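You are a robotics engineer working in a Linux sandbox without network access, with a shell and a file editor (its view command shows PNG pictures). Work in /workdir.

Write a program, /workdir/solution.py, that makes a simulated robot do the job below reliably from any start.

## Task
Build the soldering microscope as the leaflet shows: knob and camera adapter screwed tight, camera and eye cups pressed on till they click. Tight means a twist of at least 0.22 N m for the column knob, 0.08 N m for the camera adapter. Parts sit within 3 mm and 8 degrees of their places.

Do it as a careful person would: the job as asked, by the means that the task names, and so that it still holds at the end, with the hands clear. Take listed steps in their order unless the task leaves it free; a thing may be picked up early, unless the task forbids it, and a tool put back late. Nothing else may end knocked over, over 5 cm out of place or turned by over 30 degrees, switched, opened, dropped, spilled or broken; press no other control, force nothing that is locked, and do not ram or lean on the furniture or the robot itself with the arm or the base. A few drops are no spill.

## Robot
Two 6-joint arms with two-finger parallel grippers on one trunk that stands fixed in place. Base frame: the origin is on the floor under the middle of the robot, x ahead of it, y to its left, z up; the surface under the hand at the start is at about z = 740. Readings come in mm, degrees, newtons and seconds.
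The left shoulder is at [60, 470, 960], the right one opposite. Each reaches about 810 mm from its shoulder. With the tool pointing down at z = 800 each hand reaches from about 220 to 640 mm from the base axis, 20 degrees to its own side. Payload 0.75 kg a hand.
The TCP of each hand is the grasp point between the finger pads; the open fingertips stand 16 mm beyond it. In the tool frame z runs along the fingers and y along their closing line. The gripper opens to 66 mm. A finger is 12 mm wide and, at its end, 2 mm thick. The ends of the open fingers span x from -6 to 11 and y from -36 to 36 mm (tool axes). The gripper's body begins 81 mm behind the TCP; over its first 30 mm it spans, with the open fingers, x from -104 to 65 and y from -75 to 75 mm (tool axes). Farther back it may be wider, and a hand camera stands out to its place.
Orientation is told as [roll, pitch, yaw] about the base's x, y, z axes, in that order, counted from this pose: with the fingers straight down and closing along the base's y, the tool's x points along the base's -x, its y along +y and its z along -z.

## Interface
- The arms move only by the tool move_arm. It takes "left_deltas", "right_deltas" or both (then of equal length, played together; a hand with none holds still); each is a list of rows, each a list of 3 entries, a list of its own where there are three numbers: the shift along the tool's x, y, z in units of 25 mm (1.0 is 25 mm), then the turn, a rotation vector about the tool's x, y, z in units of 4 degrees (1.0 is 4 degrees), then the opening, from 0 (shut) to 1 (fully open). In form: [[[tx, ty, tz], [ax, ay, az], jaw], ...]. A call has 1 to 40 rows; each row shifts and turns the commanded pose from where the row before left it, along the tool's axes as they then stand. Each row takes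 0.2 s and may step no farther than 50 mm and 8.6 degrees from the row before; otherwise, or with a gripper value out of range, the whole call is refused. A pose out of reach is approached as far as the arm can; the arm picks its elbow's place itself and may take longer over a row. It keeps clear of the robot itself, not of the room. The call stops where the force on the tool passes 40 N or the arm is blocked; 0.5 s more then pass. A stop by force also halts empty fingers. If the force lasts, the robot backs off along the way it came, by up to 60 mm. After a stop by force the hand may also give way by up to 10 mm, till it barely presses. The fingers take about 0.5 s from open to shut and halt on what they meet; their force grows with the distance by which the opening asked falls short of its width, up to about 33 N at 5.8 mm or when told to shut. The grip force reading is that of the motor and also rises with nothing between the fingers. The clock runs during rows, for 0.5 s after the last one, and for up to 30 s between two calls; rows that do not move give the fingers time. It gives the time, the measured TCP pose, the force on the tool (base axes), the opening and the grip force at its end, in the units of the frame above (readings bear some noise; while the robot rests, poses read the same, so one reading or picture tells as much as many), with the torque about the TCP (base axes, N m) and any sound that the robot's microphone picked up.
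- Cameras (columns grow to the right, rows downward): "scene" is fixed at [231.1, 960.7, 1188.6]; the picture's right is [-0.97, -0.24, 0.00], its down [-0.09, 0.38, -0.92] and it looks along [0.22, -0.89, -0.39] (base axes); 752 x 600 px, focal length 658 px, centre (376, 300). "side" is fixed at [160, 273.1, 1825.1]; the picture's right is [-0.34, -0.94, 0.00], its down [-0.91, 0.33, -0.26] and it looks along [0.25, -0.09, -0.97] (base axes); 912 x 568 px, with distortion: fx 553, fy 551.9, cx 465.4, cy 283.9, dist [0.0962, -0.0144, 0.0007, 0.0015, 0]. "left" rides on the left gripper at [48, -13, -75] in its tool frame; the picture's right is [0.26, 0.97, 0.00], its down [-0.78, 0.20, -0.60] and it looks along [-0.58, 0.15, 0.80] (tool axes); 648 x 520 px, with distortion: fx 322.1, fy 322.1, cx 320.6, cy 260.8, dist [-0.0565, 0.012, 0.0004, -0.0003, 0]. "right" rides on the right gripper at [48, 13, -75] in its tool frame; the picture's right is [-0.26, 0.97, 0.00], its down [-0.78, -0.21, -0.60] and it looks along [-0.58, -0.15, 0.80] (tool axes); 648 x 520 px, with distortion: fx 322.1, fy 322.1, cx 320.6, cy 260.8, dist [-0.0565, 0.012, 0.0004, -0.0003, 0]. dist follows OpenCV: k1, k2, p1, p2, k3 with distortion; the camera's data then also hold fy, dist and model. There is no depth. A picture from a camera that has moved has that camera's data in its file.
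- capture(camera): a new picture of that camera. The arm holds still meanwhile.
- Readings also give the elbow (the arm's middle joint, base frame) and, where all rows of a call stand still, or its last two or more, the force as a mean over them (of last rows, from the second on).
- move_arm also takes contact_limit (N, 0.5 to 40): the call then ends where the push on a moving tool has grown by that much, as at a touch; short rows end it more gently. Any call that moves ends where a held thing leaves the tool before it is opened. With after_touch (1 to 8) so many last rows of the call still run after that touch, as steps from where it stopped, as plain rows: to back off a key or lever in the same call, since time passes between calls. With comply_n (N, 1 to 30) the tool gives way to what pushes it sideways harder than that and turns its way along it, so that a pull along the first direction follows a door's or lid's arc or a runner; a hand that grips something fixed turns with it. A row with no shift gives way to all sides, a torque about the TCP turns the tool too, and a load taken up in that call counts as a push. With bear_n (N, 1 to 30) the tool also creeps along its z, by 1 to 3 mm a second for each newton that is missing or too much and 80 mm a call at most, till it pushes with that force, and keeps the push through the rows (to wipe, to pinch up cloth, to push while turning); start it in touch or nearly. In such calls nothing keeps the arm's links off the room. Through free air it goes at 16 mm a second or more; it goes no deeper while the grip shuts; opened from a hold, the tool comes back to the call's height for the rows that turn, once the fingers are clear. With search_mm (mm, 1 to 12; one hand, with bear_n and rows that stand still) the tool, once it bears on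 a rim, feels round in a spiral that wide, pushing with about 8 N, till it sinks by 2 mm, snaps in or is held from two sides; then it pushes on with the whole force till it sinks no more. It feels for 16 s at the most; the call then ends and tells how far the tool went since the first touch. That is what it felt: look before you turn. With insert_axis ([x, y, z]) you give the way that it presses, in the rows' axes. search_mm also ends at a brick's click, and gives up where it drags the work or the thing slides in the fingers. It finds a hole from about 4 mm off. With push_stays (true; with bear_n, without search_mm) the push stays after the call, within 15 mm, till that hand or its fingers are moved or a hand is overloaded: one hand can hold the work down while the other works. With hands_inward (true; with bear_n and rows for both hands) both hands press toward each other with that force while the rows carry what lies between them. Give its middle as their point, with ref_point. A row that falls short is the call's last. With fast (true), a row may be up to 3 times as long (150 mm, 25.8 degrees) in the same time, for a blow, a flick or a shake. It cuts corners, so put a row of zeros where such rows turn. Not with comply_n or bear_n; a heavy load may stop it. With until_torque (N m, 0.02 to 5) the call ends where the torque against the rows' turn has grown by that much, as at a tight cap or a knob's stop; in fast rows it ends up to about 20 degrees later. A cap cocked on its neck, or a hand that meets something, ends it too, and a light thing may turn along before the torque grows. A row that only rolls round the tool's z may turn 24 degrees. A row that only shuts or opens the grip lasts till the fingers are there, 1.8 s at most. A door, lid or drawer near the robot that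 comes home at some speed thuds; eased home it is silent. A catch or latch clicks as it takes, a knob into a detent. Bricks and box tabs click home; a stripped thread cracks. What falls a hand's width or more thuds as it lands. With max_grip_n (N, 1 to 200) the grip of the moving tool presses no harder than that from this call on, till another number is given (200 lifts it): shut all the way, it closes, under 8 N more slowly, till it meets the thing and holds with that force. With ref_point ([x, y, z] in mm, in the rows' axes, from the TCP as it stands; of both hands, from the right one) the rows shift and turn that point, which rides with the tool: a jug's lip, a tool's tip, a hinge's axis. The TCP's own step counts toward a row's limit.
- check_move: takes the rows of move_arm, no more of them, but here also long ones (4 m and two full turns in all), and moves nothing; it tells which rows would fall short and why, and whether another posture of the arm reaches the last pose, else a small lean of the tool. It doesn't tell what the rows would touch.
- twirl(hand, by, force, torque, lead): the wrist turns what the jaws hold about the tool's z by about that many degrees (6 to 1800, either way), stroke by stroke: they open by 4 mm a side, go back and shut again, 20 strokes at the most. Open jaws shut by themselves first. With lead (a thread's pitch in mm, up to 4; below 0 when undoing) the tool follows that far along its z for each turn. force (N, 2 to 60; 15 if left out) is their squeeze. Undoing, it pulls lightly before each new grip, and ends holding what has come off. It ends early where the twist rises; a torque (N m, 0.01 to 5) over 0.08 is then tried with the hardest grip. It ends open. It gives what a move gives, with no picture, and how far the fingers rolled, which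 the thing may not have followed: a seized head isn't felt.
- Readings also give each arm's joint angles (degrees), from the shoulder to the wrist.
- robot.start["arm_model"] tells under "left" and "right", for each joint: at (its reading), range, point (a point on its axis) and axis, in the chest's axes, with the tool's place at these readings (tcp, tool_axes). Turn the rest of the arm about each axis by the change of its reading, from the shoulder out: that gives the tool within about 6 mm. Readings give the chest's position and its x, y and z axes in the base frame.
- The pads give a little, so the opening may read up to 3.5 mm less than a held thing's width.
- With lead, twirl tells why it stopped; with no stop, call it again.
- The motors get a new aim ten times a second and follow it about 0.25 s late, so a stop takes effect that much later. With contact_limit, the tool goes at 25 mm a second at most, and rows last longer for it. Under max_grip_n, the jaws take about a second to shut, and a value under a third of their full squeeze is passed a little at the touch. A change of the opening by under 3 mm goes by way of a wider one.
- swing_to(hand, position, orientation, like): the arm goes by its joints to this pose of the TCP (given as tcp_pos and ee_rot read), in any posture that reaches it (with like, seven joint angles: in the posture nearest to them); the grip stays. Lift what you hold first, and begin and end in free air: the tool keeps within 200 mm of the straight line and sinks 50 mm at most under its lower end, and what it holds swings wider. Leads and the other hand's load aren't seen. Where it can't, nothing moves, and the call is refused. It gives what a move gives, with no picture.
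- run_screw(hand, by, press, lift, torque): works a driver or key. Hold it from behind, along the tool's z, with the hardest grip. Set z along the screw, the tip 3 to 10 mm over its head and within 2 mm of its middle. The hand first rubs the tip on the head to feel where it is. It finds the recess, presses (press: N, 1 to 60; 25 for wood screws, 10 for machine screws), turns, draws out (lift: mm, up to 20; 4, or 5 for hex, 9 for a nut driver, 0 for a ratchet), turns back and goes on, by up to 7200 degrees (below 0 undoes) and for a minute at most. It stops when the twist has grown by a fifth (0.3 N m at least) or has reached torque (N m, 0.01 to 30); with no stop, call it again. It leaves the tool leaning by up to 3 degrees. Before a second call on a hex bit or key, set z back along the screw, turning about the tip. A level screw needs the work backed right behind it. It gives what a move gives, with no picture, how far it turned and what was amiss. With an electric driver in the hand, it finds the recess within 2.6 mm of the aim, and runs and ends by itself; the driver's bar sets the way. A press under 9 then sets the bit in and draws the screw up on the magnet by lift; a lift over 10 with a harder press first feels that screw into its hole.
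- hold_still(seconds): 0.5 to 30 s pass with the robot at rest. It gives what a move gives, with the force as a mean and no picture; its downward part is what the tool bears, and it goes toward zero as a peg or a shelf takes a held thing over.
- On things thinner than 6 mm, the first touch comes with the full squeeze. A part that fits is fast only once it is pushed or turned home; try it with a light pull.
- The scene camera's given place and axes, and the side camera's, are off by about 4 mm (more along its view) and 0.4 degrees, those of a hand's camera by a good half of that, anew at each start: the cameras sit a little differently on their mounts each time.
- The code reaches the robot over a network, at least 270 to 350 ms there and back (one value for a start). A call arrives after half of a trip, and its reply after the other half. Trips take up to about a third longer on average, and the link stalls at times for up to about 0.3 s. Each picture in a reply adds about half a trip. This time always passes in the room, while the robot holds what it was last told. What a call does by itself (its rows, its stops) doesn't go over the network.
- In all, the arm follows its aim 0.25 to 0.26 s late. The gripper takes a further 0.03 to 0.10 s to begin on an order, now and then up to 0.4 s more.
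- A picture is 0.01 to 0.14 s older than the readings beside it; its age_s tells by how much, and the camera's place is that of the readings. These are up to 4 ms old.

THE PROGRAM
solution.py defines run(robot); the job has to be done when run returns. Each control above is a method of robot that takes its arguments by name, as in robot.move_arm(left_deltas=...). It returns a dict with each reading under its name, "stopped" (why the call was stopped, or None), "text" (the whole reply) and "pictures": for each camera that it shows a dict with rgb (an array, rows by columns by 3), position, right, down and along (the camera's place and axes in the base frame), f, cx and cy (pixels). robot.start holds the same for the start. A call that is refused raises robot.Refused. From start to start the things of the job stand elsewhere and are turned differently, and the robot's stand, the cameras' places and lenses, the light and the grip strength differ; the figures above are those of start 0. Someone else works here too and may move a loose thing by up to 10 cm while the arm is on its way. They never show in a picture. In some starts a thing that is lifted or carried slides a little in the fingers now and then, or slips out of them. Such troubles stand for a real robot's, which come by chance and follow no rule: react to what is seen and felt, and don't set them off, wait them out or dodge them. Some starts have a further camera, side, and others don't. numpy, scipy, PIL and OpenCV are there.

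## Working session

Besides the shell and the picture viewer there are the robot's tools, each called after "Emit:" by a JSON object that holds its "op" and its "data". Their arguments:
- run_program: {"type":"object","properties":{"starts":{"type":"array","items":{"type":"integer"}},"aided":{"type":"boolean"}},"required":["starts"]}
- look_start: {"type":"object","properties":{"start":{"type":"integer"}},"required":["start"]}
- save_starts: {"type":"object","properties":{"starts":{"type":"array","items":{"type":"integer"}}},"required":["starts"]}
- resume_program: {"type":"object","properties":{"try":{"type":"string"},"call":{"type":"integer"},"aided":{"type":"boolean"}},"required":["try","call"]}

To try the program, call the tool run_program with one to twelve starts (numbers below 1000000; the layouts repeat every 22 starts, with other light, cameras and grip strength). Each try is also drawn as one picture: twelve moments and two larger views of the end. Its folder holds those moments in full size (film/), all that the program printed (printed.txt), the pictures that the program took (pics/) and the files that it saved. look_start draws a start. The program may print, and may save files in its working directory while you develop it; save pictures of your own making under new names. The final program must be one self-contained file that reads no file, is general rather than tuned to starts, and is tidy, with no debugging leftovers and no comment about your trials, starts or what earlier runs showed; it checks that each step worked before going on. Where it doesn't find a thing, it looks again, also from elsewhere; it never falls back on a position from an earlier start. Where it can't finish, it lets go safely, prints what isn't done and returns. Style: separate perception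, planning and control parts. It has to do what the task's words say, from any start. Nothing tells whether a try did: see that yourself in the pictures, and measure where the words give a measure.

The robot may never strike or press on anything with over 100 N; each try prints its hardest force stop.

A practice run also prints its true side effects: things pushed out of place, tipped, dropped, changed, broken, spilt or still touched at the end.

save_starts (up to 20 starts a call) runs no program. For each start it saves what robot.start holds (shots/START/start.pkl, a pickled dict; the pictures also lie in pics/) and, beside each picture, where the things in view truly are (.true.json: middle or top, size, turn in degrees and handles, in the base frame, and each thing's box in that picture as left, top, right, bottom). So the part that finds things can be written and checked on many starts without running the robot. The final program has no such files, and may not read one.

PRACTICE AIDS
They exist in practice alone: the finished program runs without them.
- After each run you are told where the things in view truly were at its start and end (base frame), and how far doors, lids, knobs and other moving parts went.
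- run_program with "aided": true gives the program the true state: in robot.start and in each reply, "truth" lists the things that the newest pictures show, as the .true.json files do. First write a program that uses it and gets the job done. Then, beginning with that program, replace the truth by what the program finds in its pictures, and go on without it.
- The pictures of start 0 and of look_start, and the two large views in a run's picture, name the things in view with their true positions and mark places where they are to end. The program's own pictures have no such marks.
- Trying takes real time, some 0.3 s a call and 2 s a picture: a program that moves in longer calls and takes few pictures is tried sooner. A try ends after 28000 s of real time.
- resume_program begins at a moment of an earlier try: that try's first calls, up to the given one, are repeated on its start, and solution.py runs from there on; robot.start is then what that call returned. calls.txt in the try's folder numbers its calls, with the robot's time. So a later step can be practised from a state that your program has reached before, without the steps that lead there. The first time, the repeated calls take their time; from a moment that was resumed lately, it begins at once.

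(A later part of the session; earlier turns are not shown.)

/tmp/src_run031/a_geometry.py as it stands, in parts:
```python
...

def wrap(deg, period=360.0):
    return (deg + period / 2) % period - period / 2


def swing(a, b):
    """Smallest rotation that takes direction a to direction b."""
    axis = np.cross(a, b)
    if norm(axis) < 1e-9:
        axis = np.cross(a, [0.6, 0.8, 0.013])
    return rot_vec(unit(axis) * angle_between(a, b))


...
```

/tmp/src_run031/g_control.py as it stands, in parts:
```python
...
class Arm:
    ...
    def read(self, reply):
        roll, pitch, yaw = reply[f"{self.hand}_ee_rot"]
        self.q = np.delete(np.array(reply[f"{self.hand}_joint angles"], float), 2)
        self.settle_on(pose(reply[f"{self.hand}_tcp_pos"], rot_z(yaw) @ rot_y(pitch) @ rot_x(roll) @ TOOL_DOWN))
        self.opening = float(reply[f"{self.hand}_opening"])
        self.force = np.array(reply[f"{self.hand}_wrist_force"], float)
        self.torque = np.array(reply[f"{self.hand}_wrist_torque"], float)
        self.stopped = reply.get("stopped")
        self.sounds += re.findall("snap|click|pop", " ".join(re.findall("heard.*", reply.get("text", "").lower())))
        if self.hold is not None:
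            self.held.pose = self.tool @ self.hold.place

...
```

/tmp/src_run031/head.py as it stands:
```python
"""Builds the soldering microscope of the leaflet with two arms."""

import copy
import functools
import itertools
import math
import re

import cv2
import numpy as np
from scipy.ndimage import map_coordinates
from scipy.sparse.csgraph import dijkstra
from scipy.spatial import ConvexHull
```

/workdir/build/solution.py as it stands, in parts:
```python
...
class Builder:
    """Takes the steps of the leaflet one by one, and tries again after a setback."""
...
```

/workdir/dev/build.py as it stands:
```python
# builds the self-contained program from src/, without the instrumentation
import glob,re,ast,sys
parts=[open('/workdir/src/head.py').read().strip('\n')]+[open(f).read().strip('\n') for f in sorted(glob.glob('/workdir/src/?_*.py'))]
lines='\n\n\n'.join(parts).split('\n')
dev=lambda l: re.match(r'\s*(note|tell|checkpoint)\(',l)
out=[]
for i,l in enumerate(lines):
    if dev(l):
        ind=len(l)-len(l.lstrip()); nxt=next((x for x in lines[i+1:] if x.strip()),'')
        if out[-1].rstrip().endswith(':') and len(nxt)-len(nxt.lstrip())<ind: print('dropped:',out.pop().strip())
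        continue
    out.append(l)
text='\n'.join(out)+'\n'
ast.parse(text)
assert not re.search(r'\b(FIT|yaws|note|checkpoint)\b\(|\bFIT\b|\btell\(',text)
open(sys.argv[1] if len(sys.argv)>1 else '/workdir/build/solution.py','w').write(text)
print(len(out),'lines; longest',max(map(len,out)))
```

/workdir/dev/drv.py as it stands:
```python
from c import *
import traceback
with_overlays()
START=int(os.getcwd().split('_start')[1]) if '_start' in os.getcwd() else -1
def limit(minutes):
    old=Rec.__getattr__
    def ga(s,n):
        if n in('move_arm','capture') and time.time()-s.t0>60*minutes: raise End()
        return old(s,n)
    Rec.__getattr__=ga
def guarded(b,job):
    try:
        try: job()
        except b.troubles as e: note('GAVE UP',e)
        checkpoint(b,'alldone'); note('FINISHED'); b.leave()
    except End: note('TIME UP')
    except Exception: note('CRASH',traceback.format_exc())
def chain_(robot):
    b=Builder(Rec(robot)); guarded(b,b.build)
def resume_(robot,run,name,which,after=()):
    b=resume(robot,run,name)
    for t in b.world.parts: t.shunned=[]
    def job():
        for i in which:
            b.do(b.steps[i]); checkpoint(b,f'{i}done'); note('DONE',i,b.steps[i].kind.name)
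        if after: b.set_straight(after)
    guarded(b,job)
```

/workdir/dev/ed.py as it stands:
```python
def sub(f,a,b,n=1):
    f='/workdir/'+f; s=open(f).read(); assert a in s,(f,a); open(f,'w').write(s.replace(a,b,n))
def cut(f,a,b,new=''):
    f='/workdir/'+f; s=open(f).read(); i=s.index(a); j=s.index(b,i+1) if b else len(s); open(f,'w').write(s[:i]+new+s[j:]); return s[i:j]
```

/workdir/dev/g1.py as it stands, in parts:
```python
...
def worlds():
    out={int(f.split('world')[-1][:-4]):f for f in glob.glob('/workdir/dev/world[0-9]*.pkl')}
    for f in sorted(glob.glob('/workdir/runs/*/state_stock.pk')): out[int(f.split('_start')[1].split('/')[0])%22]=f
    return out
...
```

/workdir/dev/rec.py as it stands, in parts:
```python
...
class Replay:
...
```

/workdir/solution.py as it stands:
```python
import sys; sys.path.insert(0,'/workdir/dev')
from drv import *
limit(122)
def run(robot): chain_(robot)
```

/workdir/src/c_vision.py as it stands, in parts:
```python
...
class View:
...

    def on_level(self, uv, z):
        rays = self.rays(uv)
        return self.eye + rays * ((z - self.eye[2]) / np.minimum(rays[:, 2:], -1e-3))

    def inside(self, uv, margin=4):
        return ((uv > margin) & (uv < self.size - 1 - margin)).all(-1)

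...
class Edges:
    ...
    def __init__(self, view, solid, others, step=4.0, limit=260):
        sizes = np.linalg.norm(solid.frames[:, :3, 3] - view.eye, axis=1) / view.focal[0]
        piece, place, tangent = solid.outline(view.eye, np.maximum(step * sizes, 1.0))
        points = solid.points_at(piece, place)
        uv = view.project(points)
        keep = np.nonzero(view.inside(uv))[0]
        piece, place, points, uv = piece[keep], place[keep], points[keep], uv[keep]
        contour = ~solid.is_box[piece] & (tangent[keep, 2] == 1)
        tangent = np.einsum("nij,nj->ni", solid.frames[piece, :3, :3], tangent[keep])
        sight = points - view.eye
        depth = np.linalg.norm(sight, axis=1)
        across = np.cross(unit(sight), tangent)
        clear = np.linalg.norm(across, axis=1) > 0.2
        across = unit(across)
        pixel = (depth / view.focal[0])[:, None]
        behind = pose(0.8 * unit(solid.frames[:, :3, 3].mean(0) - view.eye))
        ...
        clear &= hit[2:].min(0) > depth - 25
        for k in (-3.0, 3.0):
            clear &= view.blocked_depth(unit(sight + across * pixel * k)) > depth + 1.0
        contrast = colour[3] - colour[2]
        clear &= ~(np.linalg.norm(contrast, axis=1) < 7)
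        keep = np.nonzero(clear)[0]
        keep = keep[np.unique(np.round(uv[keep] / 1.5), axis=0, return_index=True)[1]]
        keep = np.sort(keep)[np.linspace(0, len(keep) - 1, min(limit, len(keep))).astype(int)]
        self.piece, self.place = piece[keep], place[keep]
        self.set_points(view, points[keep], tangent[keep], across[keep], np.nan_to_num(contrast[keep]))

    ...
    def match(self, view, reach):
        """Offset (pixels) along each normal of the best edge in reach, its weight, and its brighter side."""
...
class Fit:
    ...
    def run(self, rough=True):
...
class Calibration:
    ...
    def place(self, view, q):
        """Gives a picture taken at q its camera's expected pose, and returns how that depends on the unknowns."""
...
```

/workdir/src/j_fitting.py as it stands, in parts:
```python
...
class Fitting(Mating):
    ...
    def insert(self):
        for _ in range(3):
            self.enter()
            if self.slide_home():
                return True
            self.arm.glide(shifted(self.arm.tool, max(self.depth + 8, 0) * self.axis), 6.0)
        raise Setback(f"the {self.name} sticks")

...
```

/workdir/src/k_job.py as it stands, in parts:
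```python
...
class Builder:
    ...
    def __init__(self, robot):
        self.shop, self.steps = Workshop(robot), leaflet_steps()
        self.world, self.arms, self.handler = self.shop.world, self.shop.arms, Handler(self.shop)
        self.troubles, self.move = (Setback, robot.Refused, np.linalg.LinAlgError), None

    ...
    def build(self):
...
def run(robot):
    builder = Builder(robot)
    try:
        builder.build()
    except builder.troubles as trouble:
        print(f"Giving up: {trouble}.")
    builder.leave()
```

```bash
cd /workdir; grep -n "\.place\b" src/c_vision.py src/d_detect.py | head -20; cat > /tmp/e4.py <<'E'
import sys; sys.path.insert(0,'/workdir/dev')
from ed import sub,cut
cut('src/a_geometry.py','def wrap(','def swing(')
cut('src/c_vision.py','    def on_level(','    def inside(')
sub('src/c_vision.py','''        self.piece, self.place = piece[keep], place[keep]
''','')
sub('src/c_vision.py','''        piece, place, points, uv = piece[keep], place[keep], points[keep], uv[keep]
''','''        piece, points, uv = piece[keep], points[keep], uv[keep]
''')
sub('src/g_control.py','''_wrist_force"], float)
''','''_wrist_force"], float)  # dev
''')
sub('src/g_control.py','''_wrist_torque"], float)
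''','''_wrist_torque"], float)  # dev
''')
sub('dev/build.py',"dev=lambda l: re.match(","dev=lambda l: l.endswith('# dev') or re.match(")
E
python3 /tmp/e4.py; python3 dev/build.py; cat src/d_detect.py
```

```text
src/c_vision.py:120:        self.piece, self.place = piece[keep], place[keep]
src/c_vision.py:411:        self.thing, self.place, self.rest, self.contact = thing, place, place, contact
src/c_vision.py:431:            thing.pose = turned_about(tool @ self.place, grip[:3, 3], rot_vec(grip[:3, :3] @ turn))
src/c_vision.py:439:            note("SLIP", f"{least_support - 0.1:.2f} {best:.2f}", twist_between(self.place @ pose(thing.kind.middle), self.rest @ pose(thing.kind.middle)))
src/c_vision.py:444:            self.place = mount @ inverse(fit.views[0].pose) @ self.thing.pose
dropped: if best > least_support:
3194 lines; longest 147
# ======================================================================================
# Perception: finding the mat and the parts
# ======================================================================================


def is_green(colours):
    r, g, b = np.moveaxis(colours, -1, 0)
    return (g > 1.35 * r) & (g > 1.03 * b) & (g < 1.7 * b) & (g > 45)


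def table_grid(spacing, z):
    """Points over the part of the table that the arms can reach: (x, y, 3)."""
    x, y = np.meshgrid(np.arange(190, 900, spacing), np.arange(-880, 760, spacing), indexing="ij")
    return np.stack([x, y, np.full(x.shape, z)], -1).astype(float)


def find_mat(views):
    """Pose of the mat, and so of the stand on it, from the green in some views; None if there is too little."""
    spacing = 5.0
    grid = table_grid(spacing, TABLE_Z + MAT_TOP)
    votes = np.zeros(grid.shape[:2], np.float32)
    for view in views:
        uv = view.project(grid)
        colours = sample(view.image, uv)
        votes += view.inside(uv) * np.where(is_green(colours), 1.0, -1.0 * (colours.sum(-1) > 300))
    axis = np.arange(-450, 451, spacing)
    around = np.stack(np.meshgrid(axis, axis, indexing="ij"), -1)
    best = (40000 / spacing ** 2, None)
    for yaw in np.arange(-40, 40.1, 2):
        x, y = np.moveaxis(around @ rot_z(yaw)[:2, :2], -1, 0)
        shape = (x > MAT_X[0]) & (x < MAT_X[1]) & (np.abs(y) < MAT_Y) & ~((x > -87) & (x < 131) & (np.abs(y) < 84))
        score = cv2.filter2D(votes, -1, shape.astype(np.float32), borderType=cv2.BORDER_CONSTANT)
        if score.max() > best[0]:
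            best = (score.max(), pose(grid.reshape(-1, 3)[score.argmax()] - MAT_TOP * UP, rot_z(yaw)))
    return best[1]


GROUND, DARK, PALE, BLUISH, YELLOWISH, REDDISH, PURPLISH, ODD = PAINTS = range(8)
PAINT_OF = {GREEN: GROUND, WOOD: GROUND, BROWN: GROUND, BLACK: DARK, GLASS: DARK, NAVY: DARK, WHITE: PALE,
            BLUE: BLUISH, YELLOW: YELLOWISH, BRASS: YELLOWISH, RED: REDDISH}
# Mean and deviation of the logarithms of brightness, of red over green and of red over blue.
SHADES = ((GROUND, (4.76, -0.59, -0.44), (0.24, 0.06, 0.05)), (GROUND, (5.10, 0.03, 0.11), (0.22, 0.03, 0.022)),
          (DARK, (3.98, -0.03, -0.09), (0.25, 0.06, 0.06)), (DARK, (3.40, -0.28, -0.20), (0.40, 0.22, 0.18)),
          (PALE, (5.48, 0.00, 0.00), (0.15, 0.03, 0.025)), (PALE, (4.90, -0.08, -0.04), (0.28, 0.08, 0.06)),
          (BLUISH, (4.40, -0.65, -1.20), (0.45, 0.16, 0.20)), (YELLOWISH, (4.30, 0.00, 0.85), (0.50, 0.25, 0.25)),
          (YELLOWISH, (4.60, 0.27, 1.50), (0.45, 0.14, 0.35)), (REDDISH, (4.40, 0.85, 0.95), (0.40, 0.22, 0.22)),
          (PURPLISH, (4.20, 0.35, -0.40), (0.45, 0.15, 0.15)), (ODD, (4.40, -0.20, -0.10), (1.20, 1.50, 1.50)))


def paint_shares(colours):
    """The probability of each paint (first axis) for each colour."""
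    r, g, b = (np.log(channel + 8, dtype=np.float32) for channel in np.moveaxis(colours, -1, 0))
    features, shares = ((r + g + b) / 3, r - g, r - b), np.zeros((len(PAINTS),) + r.shape, np.float32)
    for paint, means, deviations in SHADES:
        distance = sum(((feature - mean) / deviation) ** 2 for feature, mean, deviation in zip(features, means, deviations))
        shares[paint] += np.exp(-0.5 * np.minimum(distance, 60)) / math.prod(deviations)
    return shares / shares.sum(0)


def paints_hit(solid, piece, normal):
    """The paint that rays met on a solid; that of mirrors is odd."""
    on_top = np.einsum("ni,ni->n", normal, solid.frames[piece, :3, 2]) > 0.9
    tops, sides = (np.array([PAINT_OF.get(tuple(colour), ODD) for colour in colours]) for colours in (solid.tops, solid.sides))
    return np.where(on_top, tops[piece], sides[piece])


class Evidence:
    """What each place of a view says for or against a yet unknown thing of each paint being there.

    Votes lie on a pinhole grid of half the picture's resolution; what is known to be there, on one of a quarter.
    A mirror looks pale or dark, and dim where it lies on something white.
    """

    def __init__(self, view, world, without=()):
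        self.view, self.focal, self.half = view, view.focal[0] / 2, (view.size * 0.135).astype(int) * 2
        x, y = np.meshgrid(*(np.arange(-half, half) + 0.5 for half in self.half))
        rays = np.stack([x, y, np.full(x.shape, self.focal)], -1) @ view.pose[:3, :3].T
        uv = view.project(view.eye + rays)
        colours = sample(cv2.GaussianBlur(view.image, (3, 3), 0.7), uv)
        self.rays = unit(rays[::2, ::2] + rays[1::2, 1::2]).astype(np.float32)
        blocked = np.isfinite(view.blocked_depth(self.rays.reshape(-1, 3))).reshape(self.rays.shape[:2])
        blocked = cv2.dilate((blocked | ~view.inside(uv[::2, ::2], 1)).astype(np.uint8), np.ones((3, 3)))
        self.depth = np.where(blocked, 0, np.inf).astype(np.float32)
        x, y, _ = np.moveaxis(apply(inverse(world.mat.pose), view.eye + self.rays * (
            (TABLE_Z - view.eye[2]) / np.minimum(self.rays[..., 2:], -1e-3))), -1, 0)
        on_bench = (x > BENCH_X[0]) & (x < BENCH_X[1]) & (np.abs(y) < BENCH_Y) & (self.depth > 0)
        self.known = np.repeat(~on_bench[None], len(PAINTS), 0)
        self.known[GROUND], self.known[ODD], self.shares = True, False, None
        for thing in world.things():
            if thing is not world.mat and thing not in without:
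                self.explain(thing.solid, thing is world.leaflet)
        for solid in world.clutter:
            self.explain(solid)
        bare = on_bench & np.isinf(self.depth)
        expected = np.where((ground_height(x, y) > 0)[bare, None], GREEN, WOOD)
        gain = np.median(colours[::2, ::2][bare] / expected, 0) if bare.sum() > 300 else view.gain
        self.shares = (paint_shares(colours / gain) * 100).astype(np.uint8)
        grey = colours.mean(-1).astype(np.float32)
        self.is_dim = (grey < 0.8 * cv2.morphologyEx(grey, cv2.MORPH_CLOSE, np.ones((21, 21)))) & ~is_green(colours / gain)
        self.votes = np.zeros((len(PAINTS), 2 * self.half[1] + 1, 2 * self.half[0]), np.int8)
        self.count_votes(0, len(self.depth))

    def count_votes(self, first, last):
        known = self.known[:, first:last].repeat(2, 1).repeat(2, 2)
        shares = self.shares[:, 2 * first:2 * last].astype(np.float32)
        against = shares * (known * np.float32(0.9) + np.float32(0.35))
        votes = shares * ~known - (against.sum(0) - against)
        on_white = self.is_dim[2 * first:2 * last] & known[PALE] & ~known[DARK] & ~known[BLUISH]
        votes[ODD] = np.where(on_white, 80, np.maximum(votes[PALE], 0.45 * votes[DARK]))
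        self.votes[:, 2 * first:2 * last] = votes

    def explain(self, solid, patterned=False):
        """Takes in that a solid is there: it hides what lies behind it, and its paints say nothing new."""
        centre = solid.frames[:, :3, 3].mean(0)
        radius = (np.linalg.norm(solid.frames[:, :3, 3] - centre, axis=1) + solid.reach).max()
        towards = (centre - self.view.eye).astype(np.float32)
        near = self.rays @ towards > math.sqrt(max(towards @ towards - radius ** 2, 0))
        if not near.any():
            return
        depth, piece, normal = solid.cast(self.view.eye, self.rays[near].astype(float))
        self.depth[near] = np.minimum(self.depth[near], depth * (self.rays[near] @ self.view.pose[:3, 2]))
        paints, shown = paints_hit(solid, piece, normal), np.zeros(near.shape, np.uint8)
        for paint in PAINTS[DARK:ODD]:
            shown[near] = (patterned | (paints == ODD) | (paints == paint)) & (piece >= 0)
            self.known[paint] |= cv2.dilate(shown, np.ones((3, 3))) > 0
        if self.shares is not None:
            rows = np.nonzero(near.any(1))[0]
            self.count_votes(max(rows[0] - 1, 0), min(rows[-1] + 2, len(near)))

    def cells(self, x, y, z):
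        """Cells of the votes for points in the camera's frame; hidden points get a cell without votes, -1."""
        scale = np.float32(self.focal) / np.maximum(z, 1)
        column, row = (np.clip(p * scale + np.float32(half), 0, 2 * half - 1).astype(np.int32) for p, half in zip((x, y), self.half))
        shown = (z < self.depth.take((row >> 1) * int(self.half[0]) + (column >> 1))) & (z > 20)
        return (row * int(2 * self.half[0]) + column + 1) * shown - 1

    def cells_at(self, points):
        T = inverse(self.view.pose).astype(np.float32)
        return self.cells(*(T[:3, :3] @ points.reshape(-1, 3).T.astype(np.float32) + T[:3, 3:])).reshape(points.shape[:-1])

    def weight(self, points):
        """How much the view counts at some places: it goes with the pixels that a thing there covers."""
        return np.minimum((self.focal * 2 / np.linalg.norm(points - self.view.eye, axis=-1)) ** 2, 2.0)


class Looks:
    """How a kind at rest looks from above: for each direction, visible points, their paints and the area they fill.

    Mirrors that face the ground look like it, and are left out.
    """

    def __init__(self, kind, rest, count=90):
        self.kind, self.rest, self.is_upright = kind, rest, rest[2, 2] > 0.99
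        self.turns_matter = not (kind.is_round and abs(rest[2, 2]) > 0.99)
        self.directions = np.array([rot_z(137.5 * k) @ [math.sqrt(1 - z * z), 0, z] for k, z in enumerate(np.linspace(0.99, 0.2, 40))])
        centred = pose(-rest @ kind.middle, rest)
        solid, skin = kind.solid.placed(centred), apply(centred, kind.skin)
        cloud, points, paints, areas = np.c_[np.arange(600) / 600, np.arange(600) * 0.618034 % 1], [], [], []
        for direction in self.directions:
            axes, eye = swing(UP, direction)[:, :2], direction * 8 * kind.radius
            low, size = (skin @ axes).min(0), np.ptp(skin @ axes, axis=0)
            rays = unit((low + cloud * size) @ axes.T - eye)
            depth, piece, normal = solid.cast(eye, rays)
            paint, reflected = paints_hit(solid, piece, normal), 2 * (normal @ direction) * normal[:, 2] - direction[2]
            hits = np.nonzero((piece >= 0) & ((paint != ODD) | (reflected > -0.1)))[0]
            chosen = hits[np.linspace(0, len(hits) - 1, count).astype(int)]
            points.append((eye + rays[chosen] * depth[chosen, None]).T)
            paints.append(paint[chosen])
            areas.append(size.prod() * len(hits) / len(cloud))
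        self.points, self.paints, self.areas = np.array(points, np.float32), np.array(paints), np.array(areas)
        self.feet = skin[np.argsort(skin[:, 2])[:len(skin) // 2:math.ceil(len(skin) / 500)]]

    def facing(self, directions):
        return (directions @ self.directions.T).argmax(-1)


@functools.cache
def looks_of(kind):
    return [Looks(kind, rest) for rest in kind.rests]


class Guess:
    """A kind in one of its rests at a place on the bench; a state is x, y, yaw and the tilt off the mat's edge."""

    def __init__(self, looks, state, score=0.0, lift=0.0):
        self.looks, self.kind, self.state, self.score, self.lift = looks, looks.kind, np.array(state, float), score, lift
        self.refined, self.age, self.share = False, -1, 0.0
        self.fitted, self.support, self.is_rivalled = None, 1.0, False

    @property
    def worth(self):
        return self.score * min(max(self.support - 0.3, 0.0) / 0.6, 1.0) * (1.0 if self.looks.is_upright else 0.9)

    def rivals(self):
        """Guesses that the same thing lies at the same place in another rest."""
        rivals = [Guess(looks, self.state + (0, 0, turn, 0), self.score, self.lift) for looks in looks_of(self.kind)
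                  if looks is not self.looks for turn in range(0, 180 if looks.turns_matter else 1, 30)]
        for guess in (self, *rivals):
            guess.is_rivalled = True
        return rivals

    def placements(self, states):
        """Middles and axes, in the mat's frame, of the thing set down in some states."""
        x, y = self.state[:2]
        beyond = (MAT_X[0] - x, x - MAT_X[1], -MAT_Y - y, y - MAT_Y)
        edge = ((0, -1, 0), (0, 1, 0), (1, 0, 0), (-1, 0, 0))[int(np.argmax(beyond))]
        upright = turns_about(UP, states[:, 2])
        feet = self.looks.feet @ upright.transpose(0, 2, 1)
        astride = np.ptp(ground_height(feet[..., 0] * 1.1 + states[:, :1], feet[..., 1] * 1.1 + states[:, 1:2]), axis=1) > 0
        axes = turns_about(edge, np.clip(states[:, 3], 0, 32) * astride * (max(beyond) > -0.4 * self.kind.radius)) @ upright
        feet = self.looks.feet @ axes.transpose(0, 2, 1)
        floor = ground_height(feet[..., 0] * 0.97 + states[:, :1], feet[..., 1] * 0.97 + states[:, 1:2])
        return np.c_[states[:, :2], (floor - feet[..., 2]).max(1) + self.lift], axes

    def pose_in(self, mat):
        middles, axes = self.placements(self.state[None])
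        return mat @ pose(middles[0], axes[0] @ self.looks.rest) @ pose(-self.kind.middle)

    def rate(self, states, evidence, mat):
        """The area that the thing explains in each state, summed over the views, and the most that it could."""
        looks, (middles, axes) = self.looks, self.placements(states)
        middles, axes = apply(mat, middles), mat[:3, :3] @ axes
        total, most = np.zeros(len(states)), np.zeros(len(states))
        for sight in evidence:
            T, facing = inverse(sight.view.pose), looks.facing(np.einsum("ni,nij->nj", sight.view.eye - middles, axes))
            points = (T[:3, :3] @ axes).astype(np.float32) @ looks.points[facing] + apply(T, middles)[..., None].astype(np.float32)
            cells = sight.cells(*points.transpose(1, 0, 2))
            weight = looks.areas[facing] * sight.weight(middles.mean(0))
            total += weight * sight.votes.take(cells + looks.paints[facing] * sight.votes[0].size).sum(1) / cells.shape[1] / 100
            most += weight * (cells >= 0).mean(1)
        return total, most

    def refine(self, evidence, mat, wander, first, rounds=7):
        """Searches round the state, at first among `first` states spread by `wander`."""
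        random = np.random.default_rng(1)
        wander = np.array(wander, float) * [1, 1, self.looks.turns_matter, 1]
        states = np.r_[self.state[None], self.state + random.uniform(-1, 1, (first, 4)) * wander]
        states[1::3, 2] += 180 * (wander[2] > 0 and self.kind is not LEAFLET)
        steps = np.minimum(wander * 0.6, [25, 25, 12, 7])
        for round_ in range(rounds):
            scores, most = self.rate(states, evidence, mat)
            order = np.argsort(-scores)
            best = states[order[:max(2, 10 - 2 * round_)]]
            states = np.r_[best, best[np.arange(48) % len(best)] + random.normal(size=(48, 4)) * steps * 0.72 ** round_]
        self.state, self.score, self.share, self.refined = best[0], scores[order[0]], scores[order[0]] / (most[order[0]] + 1), True


class Finder:
    """Finds things on the bench in a set of views: the guess that explains most is taken first."""

    CELL, LEVELS, LEAST_SHARE, LEAST_SCORE = 5.0, 17, 0.15, 100.0

    def __init__(self, views, world, without=()):
        self.world, self.mat = world, world.mat.pose
        self.evidence = [Evidence(view, world, without) for view in views]
        self.xs, self.ys = np.arange(BENCH_X[0] - 70, 420, self.CELL), np.arange(-BENCH_Y - 70, BENCH_Y + 70, self.CELL)

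    def near(self, place, radius):
        """The views that show something round a place of the bench from close enough."""
        ring = apply(self.mat, np.array([(*place, ground_height(*place) + 15)]) + radius * corners((-1, 0, 1), (-1, 0, 1), (0,)))
        shown = [(sight.weight(ring[4]), sight) for sight in self.evidence if (sight.cells_at(ring) >= 0).any()]
        shown.sort(key=lambda entry: -entry[0])
        return [sight for weight, sight in shown[:12] if weight > 0.15 * shown[0][0]]

    def best_views(self, thing, count):
        points = apply(thing.pose, thing.kind.skin[::7])
        sights = sorted(self.evidence, key=lambda sight: -(sight.cells_at(points) >= 0).mean() ** 2 * sight.weight(thing.middle))
        return [sight.view for sight in sights[:count]]

    def volume(self, levels, columns=None):
        """Summed votes, in tenths, for each paint in the cells over the bench: (x, y, level, paint)."""
        x, y = np.meshgrid(self.xs, self.ys, indexing="ij")
        columns = np.ones(x.shape, bool) if columns is None else columns
        floor = np.stack([x, y, ground_height(x, y)], -1)[columns]
        points = apply(self.mat, floor[:, None] + np.outer(np.arange(levels) + 0.5, UP * self.CELL)).astype(np.float32)
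        summed = np.zeros(points.shape[:2] + (len(PAINTS),), np.float32)
        for sight in self.evidence:
            weight = sight.weight(points[:, 0]).astype(np.float32) / 100
            shown = np.nonzero((sight.cells_at(points[:, [0, -1]]) >= 0).any(1) & (weight > 0.002))[0]
            votes = sight.votes.reshape(len(PAINTS), -1).T.copy()
            summed[shown] += votes.take(sight.cells_at(points[shown]), 0) * weight[shown, None, None]
        votes = np.full(x.shape + summed.shape[1:], -15, np.int8)
        votes[columns] = np.clip(summed * 10, -15, 127)
        return votes

    def accept(self, solid, patterned=False):
        for sight in self.evidence:
            sight.explain(solid, patterned)

    def find_leaflet(self):
        guess, fits = Guess(Looks(LEAFLET, np.eye(3), 300), (380, 0, 0, 0)), []
        for wander in ((130, 420, 45, 0), (40, 40, 30, 0)):
            guess.refine(self.evidence, self.mat, wander, 120, 5)
        if guess.share > self.LEAST_SHARE:
            for change in ((0, 0, 0, 0), (-15, 0, 8, 0), (-15, 0, -8, 0)):
                leaflet = Thing(LEAFLET, Guess(guess.looks, guess.state + change).pose_in(self.mat), spread((12, 12, 0), (0, 0, 4)))
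                fit = Fit(self.best_views(leaflet, 8), [leaflet], self.world).run(rough=False)
                fits.append((fit.support(leaflet), len(fits), leaflet.pose))
            self.world.leaflet.pose = max(fits)[2]
            self.accept(self.world.leaflet.solid, True)

    def find_cloths(self):
        """Wide yellow or purple patches become clutter."""
        votes = self.volume(3)[:, :, 2]
        for paint in (YELLOWISH, PURPLISH):
            patches = cv2.morphologyEx((votes[..., paint] > 0).astype(np.uint8), cv2.MORPH_CLOSE, np.ones((3, 3)))
            count, labels, stats, _ = cv2.connectedComponentsWithStats(cv2.morphologyEx(patches, cv2.MORPH_OPEN, np.ones((3, 3))))
            for label in range(1, count):
                if stats[label, cv2.CC_STAT_AREA] * self.CELL ** 2 > 5000:
                    rows, columns = np.nonzero(labels == label)
                    strips = [(self.xs[rows[rows // 3 == k]], self.ys[columns[rows // 3 == k]]) for k in np.unique(rows // 3)]
                    boxes = [box((x.min() - 3, x.max() + 3), (y.min() - 3, y.max() + 3), (0, 20), YELLOW) for x, y in strips]
                    self.world.clutter.append(Solid.of(sum(boxes, [])).placed(self.mat))
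                    self.accept(self.world.clutter[-1])

    def first_guesses(self, kinds):
        """Places where each kind, in each of its rests, roughly agrees with the votes over the bench."""
        x, y = np.meshgrid(self.xs, self.ys, indexing="ij")
        filled = (self.volume(3)[..., [*PAINTS[DARK:PURPLISH], ODD]].max((2, 3)) > 0).astype(np.uint8)
        votes = self.volume(self.LEVELS, cv2.dilate(filled, np.ones((7, 7))) > 0)
        seeds = (cv2.dilate(filled, np.ones((7, 7))) > 0) & (x > BENCH_X[0]) & (x < 350) & (np.abs(y) < BENCH_Y)
        strides = np.array(votes.strides) // votes.itemsize
        origins, guesses = np.argwhere(seeds) @ strides[:2], []
        for looks in itertools.chain(*map(looks_of, kinds)):
            facing = looks.facing(np.array([(0, 0, 1), (0.6, 0, 0.8), (-0.3, 0.52, 0.8), (-0.3, -0.52, 0.8)]))
            points, paints = np.hstack(looks.points[facing, :, ::6]).T, looks.paints[facing, ::6].ravel()
            for lift in (0.0, WASHER_PROPS)[:1 + (looks.kind is WASHER)]:
                scores, yaws, by_yaw = np.full(x.shape, -1e9, np.float32), np.zeros(x.shape), []
                for yaw in range(0, 360 if looks.turns_matter else 1, 15):
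                    cells = np.rint((points @ rot_z(yaw).T + (lift - looks.feet[0, 2]) * UP) / self.CELL - UP / 2).astype(int)
                    cells[:, 2] = np.clip(cells[:, 2], 0, self.LEVELS - 1)
                    found = votes.take((cells @ strides[:3] + paints)[:, None] + origins, mode="clip")
                    by_yaw.append(found.sum(0, dtype=np.int16) / (10 * len(found)))
                scores[seeds], yaws[seeds] = np.max(by_yaw, 0), 15 * np.argmax(by_yaw, 0)
                peaks = (scores > 0.0) & (scores >= cv2.dilate(scores, np.ones((7, 7))))
                guesses += [Guess(looks, (x[i, j], y[i, j], yaws[i, j], 0), (1.5 * scores[i, j] + 0.5) * looks.areas[facing].mean(), lift)
                            for i, j in np.argwhere(peaks)]
        return guesses

    def rate(self, guess, age):
        sights, guess.age = self.near(guess.state[:2], 0.6 * guess.kind.radius), age
        if guess.refined:
            guess.refine(sights, self.mat, (0, 0, 0, 0), 0, 1)
        else:
            guess.refine(sights, self.mat, (7, 7, 15, 25), 70)

    def has_room(self, thing):
        return Solid.union(self.world.solids()).distance(apply(thing.pose, thing.kind.skin)).min() > -5

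    def fit(self, guess):
        """Fits a guess to the edges in the views that show it best."""
        thing = Thing(guess.kind, guess.pose_in(self.mat), spread((2, 2, 0.7), (3, 3, 5)))
        if is_level(thing, self.mat):
            thing.cov = spread((2, 2, 0.4), (0.5, 0.5, 5))
        found, expected = Fit(self.best_views(thing, 4), [thing], self.world).run(rough=False).tally([thing])
        guess.fitted, guess.support = thing.pose, self.has_room(thing) * found / max(expected, 120)

    def fit_leaning(self, guess):
        """Fits a guess anew, as a thing that has come to rest on others."""
        thing, others, places = Thing(guess.kind, guess.pose_in(self.mat)), Solid.union(self.world.solids()), []
        for tilt in [0 * UP] + [rot_z(turn) @ (angle, 0, 0) for angle in (15, 32) for turn in range(0, 360, 45)]:
            tilted = turned_about(thing.pose, thing.middle, rot_vec(tilt))
            skin = apply(tilted, guess.kind.skin[::3])
            places.append(shifted(tilted, UP * next((z for z in range(0, 60, 2) if others.distance(skin + z * UP).min() > -2), 60)))
        places.sort(key=lambda place: apply(place, guess.kind.centre)[2])
        support = best_place(thing, places[:7], spread(4.0, 7.0), self.best_views(thing, 4), self.world)
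        guess.fitted, guess.support = thing.pose, support * self.has_room(thing)

    def find(self, things, least_support=0.5):
        """Gives a pose to as many of the things as can be found; returns for each of those its guess."""
        missing, found, doubtful = list(things), {}, []
        guesses = self.first_guesses(dict.fromkeys(thing.kind for thing in things))

        def take(guess):
            thing = next(thing for thing in missing if thing.kind is guess.kind)
            thing.pose, found[thing] = guess.fitted, guess
            missing.remove(thing)
            self.accept(thing.solid)
            kinds, covered = {thing.kind for thing in missing}, apply(inverse(self.mat) @ thing.pose, thing.kind.skin)
            for rest in (guesses, doubtful):
                rest[:] = [g for g in rest if g.kind in kinds and norm(g.state[:2] - guess.state[:2]) > 12
                           and np.abs(covered[:, :2] - g.state[:2]).sum(1).min() > 7]

        while guesses:
            best = max(guesses, key=lambda guess: guess.worth)
            if best.age < len(found):
                self.rate(best, len(found))
            elif best.fitted is None:
                self.fit(best)
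                if not best.is_rivalled and best.share > 0.5 and best.support < 0.65:
                    guesses += best.rivals()
            elif not best.is_rivalled and (best.support < 0.8 or not best.looks.is_upright):
                guesses += best.rivals()
            else:
                take(best)
            if best in guesses and (best.share < self.LEAST_SHARE or best.score < self.LEAST_SCORE or best.support < least_support):
                guesses.remove(best)
                doubtful += [best] * bool(best.share > 0.3 and best.score > 4 * self.LEAST_SCORE)
        for best in sorted(doubtful, key=lambda guess: -guess.score)[:4]:
            if best in doubtful:
                self.fit_leaning(best)
                if best.support > least_support + 0.05:
                    take(best)
        return found
```

```bash
cd /workdir; cat > /tmp/e5.py <<'E'
import sys; sys.path.insert(0,'/workdir/dev')
from ed import sub,cut
sub('src/k_job.py','(Setback, robot.Refused, np.linalg.LinAlgError), None','(Setback, robot.Refused, ValueError, cv2.error), None')
sub('src/k_job.py','''    except builder.troubles as trouble:
        print(f"Giving up''','''    except Exception as trouble:
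        print(f"Giving up''')
sub('src/head.py','''"""Builds the soldering microscope of the leaflet with two arms."""''','''"""Builds the soldering microscope of the leaflet with two arms.

Perception finds the parts by their colours, and fits models of them to the edges in the hand cameras' pictures;
the same fits tell where the soft arms truly are. Planning chooses grips, hands and free routes. Control moves the
arms, mates each part with its seat and checks that it sits there.
"""''')
E
python3 /tmp/e5.py; python3 dev/build.py; grep -n "#" build/solution.py | grep -v "=====" ; grep -n -i "trial\|start[0-9]\|debug\|open(\|pickle\|import " build/solution.py; awk 'length>140' build/solution.py | wc -l; cat src/e_paths.py | sed -n 1,131p
```

```text
dropped: if best > least_support:
3199 lines; longest 147
22:# Geometry: poses, solids and the arm's kinematics
399:# Models: the kit, the robot's hand and the known world (mm; a part's z is its axis)
724:# Perception: pictures, edges and pose fitting
1245:# Perception: finding the mat and the parts
1284:# Mean and deviation of the logarithms of brightness, of red over green and of red over blue.
1651:# Planning: reach, clearance, routes and places to look from
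1784:# Planning: where the parts belong, how to grip them, and which hand takes them there
1788:KNOB_DRAG = 0.7  # Degrees by which tightening the knob turns the parts on the column back.
1970:# Places on the parts that can swing on their seats, and the ways to push there to turn them anticlockwise.
2192:# Control: moving soft arms with friction to where they should be
2394:# Control: taking the arms round the room, and looking
2604:# Control: taking hold of parts and putting them down
2745:# Control: fitting a part to its mate
3059:# The job: building step by step
8:import copy
9:import functools
10:import itertools
11:import math
12:import re
14:import cv2
15:import numpy as np
16:from scipy.ndimage import map_coordinates
17:from scipy.sparse.csgraph import dijkstra
18:from scipy.spatial import ConvexHull
1082:    kept, trials = [(view, view.pose) for view in views], []
1087:        trials.append((found / (expected + 10), thing.pose))
1090:    support, place = max(trials, key=lambda trial: trial[0])
4
# ======================================================================================
# Planning: reach, clearance, routes and places to look from
# ======================================================================================

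SAFE_LOW = np.array([-170.0, -60.0, 32.0, -165.0, 12.0, -165.0])
SAFE_HIGH = np.array([170.0, 69.2, 150.0, 165.0, 120.0, 165.0])
PARKED = np.array([-22.0, -8.0, 84.0, 0.0, 92.0, 0.0])
TRAVEL_GAP = 24.0
JOINT_REACH = np.array([9.0, 9.0, 7.0, 2.5, 3.5, 2.0])


class Setback(Exception):
    """A step went wrong in a way that another attempt may mend."""


class Slip(Setback):
    """A part has left the fingers."""


def aimed(hand, point, lean, swing_=0.0, roll=0.0):
    """Tool axes that lean away from the shoulder by `lean`, swung about the vertical and rolled."""
    away = point - shoulder(hand)
    return rot_z(math.degrees(math.atan2(away[1], away[0])) + swing_) @ rot_y(-lean) @ TOOL_DOWN @ rot_z(roll)


def awkwardness(q):
    """Cost of postures near the arm's limits or near a stretched elbow or wrist; infinite beyond them."""
    room = np.minimum(q - SAFE_LOW, SAFE_HIGH - q)
    cost = (np.maximum(1 - room / [20, 7, 25, 70, 22, 60], 0) ** 2) @ [1, 2, 2, 1, 2, 1]
    return np.where((room > 0).all(-1), cost, np.inf)


def least(measure, poses, points, margins=1.0):
    """For each pose, the least distance that `measure` gives for some points carried by it, in shares of margins."""
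    count = max(1, 30000 // len(points))
    return np.concatenate([np.zeros(0)] + [(measure(carried(poses[first:first + count], points)) / margins).min(1)
                                           for first in range(0, len(poses), count)])


def between(start, end):
    """Postures some millimetres apart on the joints' straight way, both ends included."""
    return np.linspace(start, end, 3 + int(norm((end - start) * JOINT_REACH) / 7))


class Space:
    """The room as one arm meets it, with its fingers at some opening and perhaps a load (points, tool frame)."""

    MARKS = np.array([(0, 0, 16.0), (0, 75, -100), (0, -75, -100), (-100, 0, -110)])

    def __init__(self, calibration, field, opening=FULL_OPENING, load=None):
        self.calibration, self.hand, self.field = calibration, calibration.hand, field
        self.skin = np.concatenate([both_fingers(FINGER_SKIN[::2], opening), BODY_SKIN, WRIST_SKIN] + ([] if load is None else [load]))

    def reach(self, T):
        """Joint readings for a tool pose, or None where the arm cannot take it with room to spare."""
        q = self.calibration.joints(T)
        return q if q is not None and (q > SAFE_LOW).all() and (q < SAFE_HIGH).all() else None

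    def gaps(self, postures):
        """Least distance of the arm, the hand and its load from the obstacles in each posture, and where the hand is."""
        tools, links = self.calibration.bodies(np.asarray(postures))
        gaps = np.minimum(least(self.field.coarse, tools, self.skin), self.field.coarse(links).min(1))
        return gaps, carried(tools, self.MARKS)

    def gap(self, q):
        return self.gaps([q])[0][0]

    def exits(self, q):
        """Postures that withdraw the hand from where it is, without turning it."""
        T = self.calibration.tool(q)
        inward = unit((shoulder(self.hand) - T[:3, 3]) * [1, 1, 0])
        ways = [UP, -T[:3, 2], UP - T[:3, 2]] + [rot_z(turn) @ inward + rise * UP for turn in (0, 80, -80) for rise in (0.15, 1)]
        postures = self.calibration.rough_joints(np.array([T] + [shifted(T, far * unit(way)) for way in ways for far in (35, 80, 150, 250)]))
        return q + (postures[1:] - postures[0])[np.abs(postures[1:] - postures[0]).max(1) < 75]

    def route(self, start, goal):
        """Close postures from start to goal that keep the best clearance to be had, and their gaps; None if there are none."""
        ends = np.array([start, goal])
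        raised = [(a[0], lift, bend, *b[3:]) for a, b, lift, bend in itertools.product(ends, ends, (-15, 8, 28), (65, 95))]
        vias = np.concatenate([self.exits(start), self.exits(goal), raised])
        nodes = np.r_[ends, vias[(vias > JOINT_LOW + 2).all(1) & (vias < JOINT_HIGH - 2).all(1) & (vias[:, 4] > 8) & (vias[:, 2] > 25)]]
        own, marks = self.gaps(ends)

        @functools.cache
        def along(a, b):
            gaps, places = self.gaps(between(nodes[a], nodes[b]))
            return gaps, np.linalg.norm(places[:, None] - marks, axis=-1).mean(-1)

        for wanted, slope in ((TRAVEL_GAP, 0.16), (15.0, 0.06), (9.0, 0.0)):
            def is_free(a, b):
                gaps, away = along(min(a, b), max(a, b))
                return (gaps >= np.minimum((own - 3 + slope * away).min(1), wanted)).all()

            lengths = np.linalg.norm((nodes[:, None] - nodes) * JOINT_REACH, axis=-1) + 60
            for _ in range(700):
                before, path = dijkstra(lengths, indices=0, return_predecessors=True)[1], [1]
                while path[0] > 0:
                    path.insert(0, before[path[0]])
                if path[0] < 0:
                    break
                legs = list(zip(path, path[1:]))
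                blocked = [leg for leg in legs if not is_free(*leg)]
                if not blocked:
                    postures = np.concatenate([between(nodes[a], nodes[b]) for a, b in legs])
                    return postures, self.gaps(postures)[0]
                lengths[tuple(np.transpose(blocked))] = 0
                lengths[:, [node for node in np.unique(blocked) if node > 1]] *= 1.3
                lengths[:, [node for node in path[1:-1] if not is_free(node, node)]] = 0
        return None

    def lookouts(self, point, distances, direction, near, obstacles=None):
        """Free postures, not far from `near`, whose camera sees a point clear of the fingers along some direction.

        If obstacles are given, none of them may hide the point but from close to it.
        """
        mount = self.calibration.mount
        sight = mount[:3, :3] @ unit([0, -0.36, 1])
        axes = np.array([aimed(self.hand, point, *angles)
                         for angles in itertools.product(range(-10, 101, 10), (-60, -40, -20, 0, 20, 40, 60), range(-180, 180, 30))])
        tools = np.tile(np.eye(4), (len(distances), len(axes), 1, 1))
        tools[..., :3, :3], tools[..., :3, 3] = axes, [point - axes @ (sight * distance + mount[:3, 3]) for distance in distances]
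        postures = self.calibration.rough_joints(tools)
        askew = np.degrees(np.arccos(np.clip(axes @ sight @ unit(direction), -1, 1)))
        costs = askew / 12 + np.nan_to_num(np.abs(postures - near).sum(-1)) / 130 + awkwardness(postures)
        costs += np.subtract(distances, distances[0])[:, None] / 50
        best = np.argsort(costs, axis=None)[:min(600, np.isfinite(costs).sum())]
        for T in tools.reshape(-1, 4, 4)[best[self.gaps(postures.reshape(-1, 6)[best])[0] > TRAVEL_GAP]] if len(best) else ():
            eye = apply(T, mount[:3, 3])
            sights = unit(point + corners((-8, 8), (-8, 8), (0, 12)) - eye)
            if obstacles is None or (obstacles.cast(eye, sights)[0] > norm(point - eye) - 45).mean() > 0.7:
                yield self.reach(T)
```

```bash
cd /workdir; sed -i 's/kept, trials = \[(view, view.pose) for view in views\], \[\]/kept, outcomes = [(view, view.pose) for view in views], []/; s/trials.append((found/outcomes.append((found/; s/max(trials, key=lambda trial: trial\[0\])/max(outcomes, key=lambda outcome: outcome[0])/' src/c_vision.py; python3 dev/build.py; grep -n trial build/solution.py; cat > dev/cleanrp.py <<'E'
import sys,time; sys.path[:0]=['/workdir/build','/workdir/dev']
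import os; os.environ['OMP_NUM_THREADS']='1'
import solution as S
from rec import Replay,End
rp=Replay('/workdir/runs/'+sys.argv[1]); rp.L=rp.L[:int(sys.argv[2])]
old=S.Builder.do
def do(s,step): old(s,step); print('done',step.kind.name,rp.i,flush=True)
S.Builder.do=do
try: S.run(rp)
except End: print('end of log',rp.i)
E
time python3 dev/cleanrp.py 031_start59 330 2>&1 | tail -20
```

```text
dropped: if best > least_support:
3199 lines; longest 147
done stage plate 86
done stage clip 117
done stage clip 150
done spot lamp 180
done spot lamp 214
done ring light 250
done guard lens 284
end of log 329
real	2m1.154s
user	2m0.434s
sys	0m1.034s
```

```bash
cd /workdir; cp solution.py dev/driver_solution.txt; cp build/solution.py solution.py; cp -r src /tmp/src_run032; cp solution.py /tmp/solution_032.py; df -h /workdir | tail -1
```

```text
/dev/vda        252G   11G   71G  13% /
```

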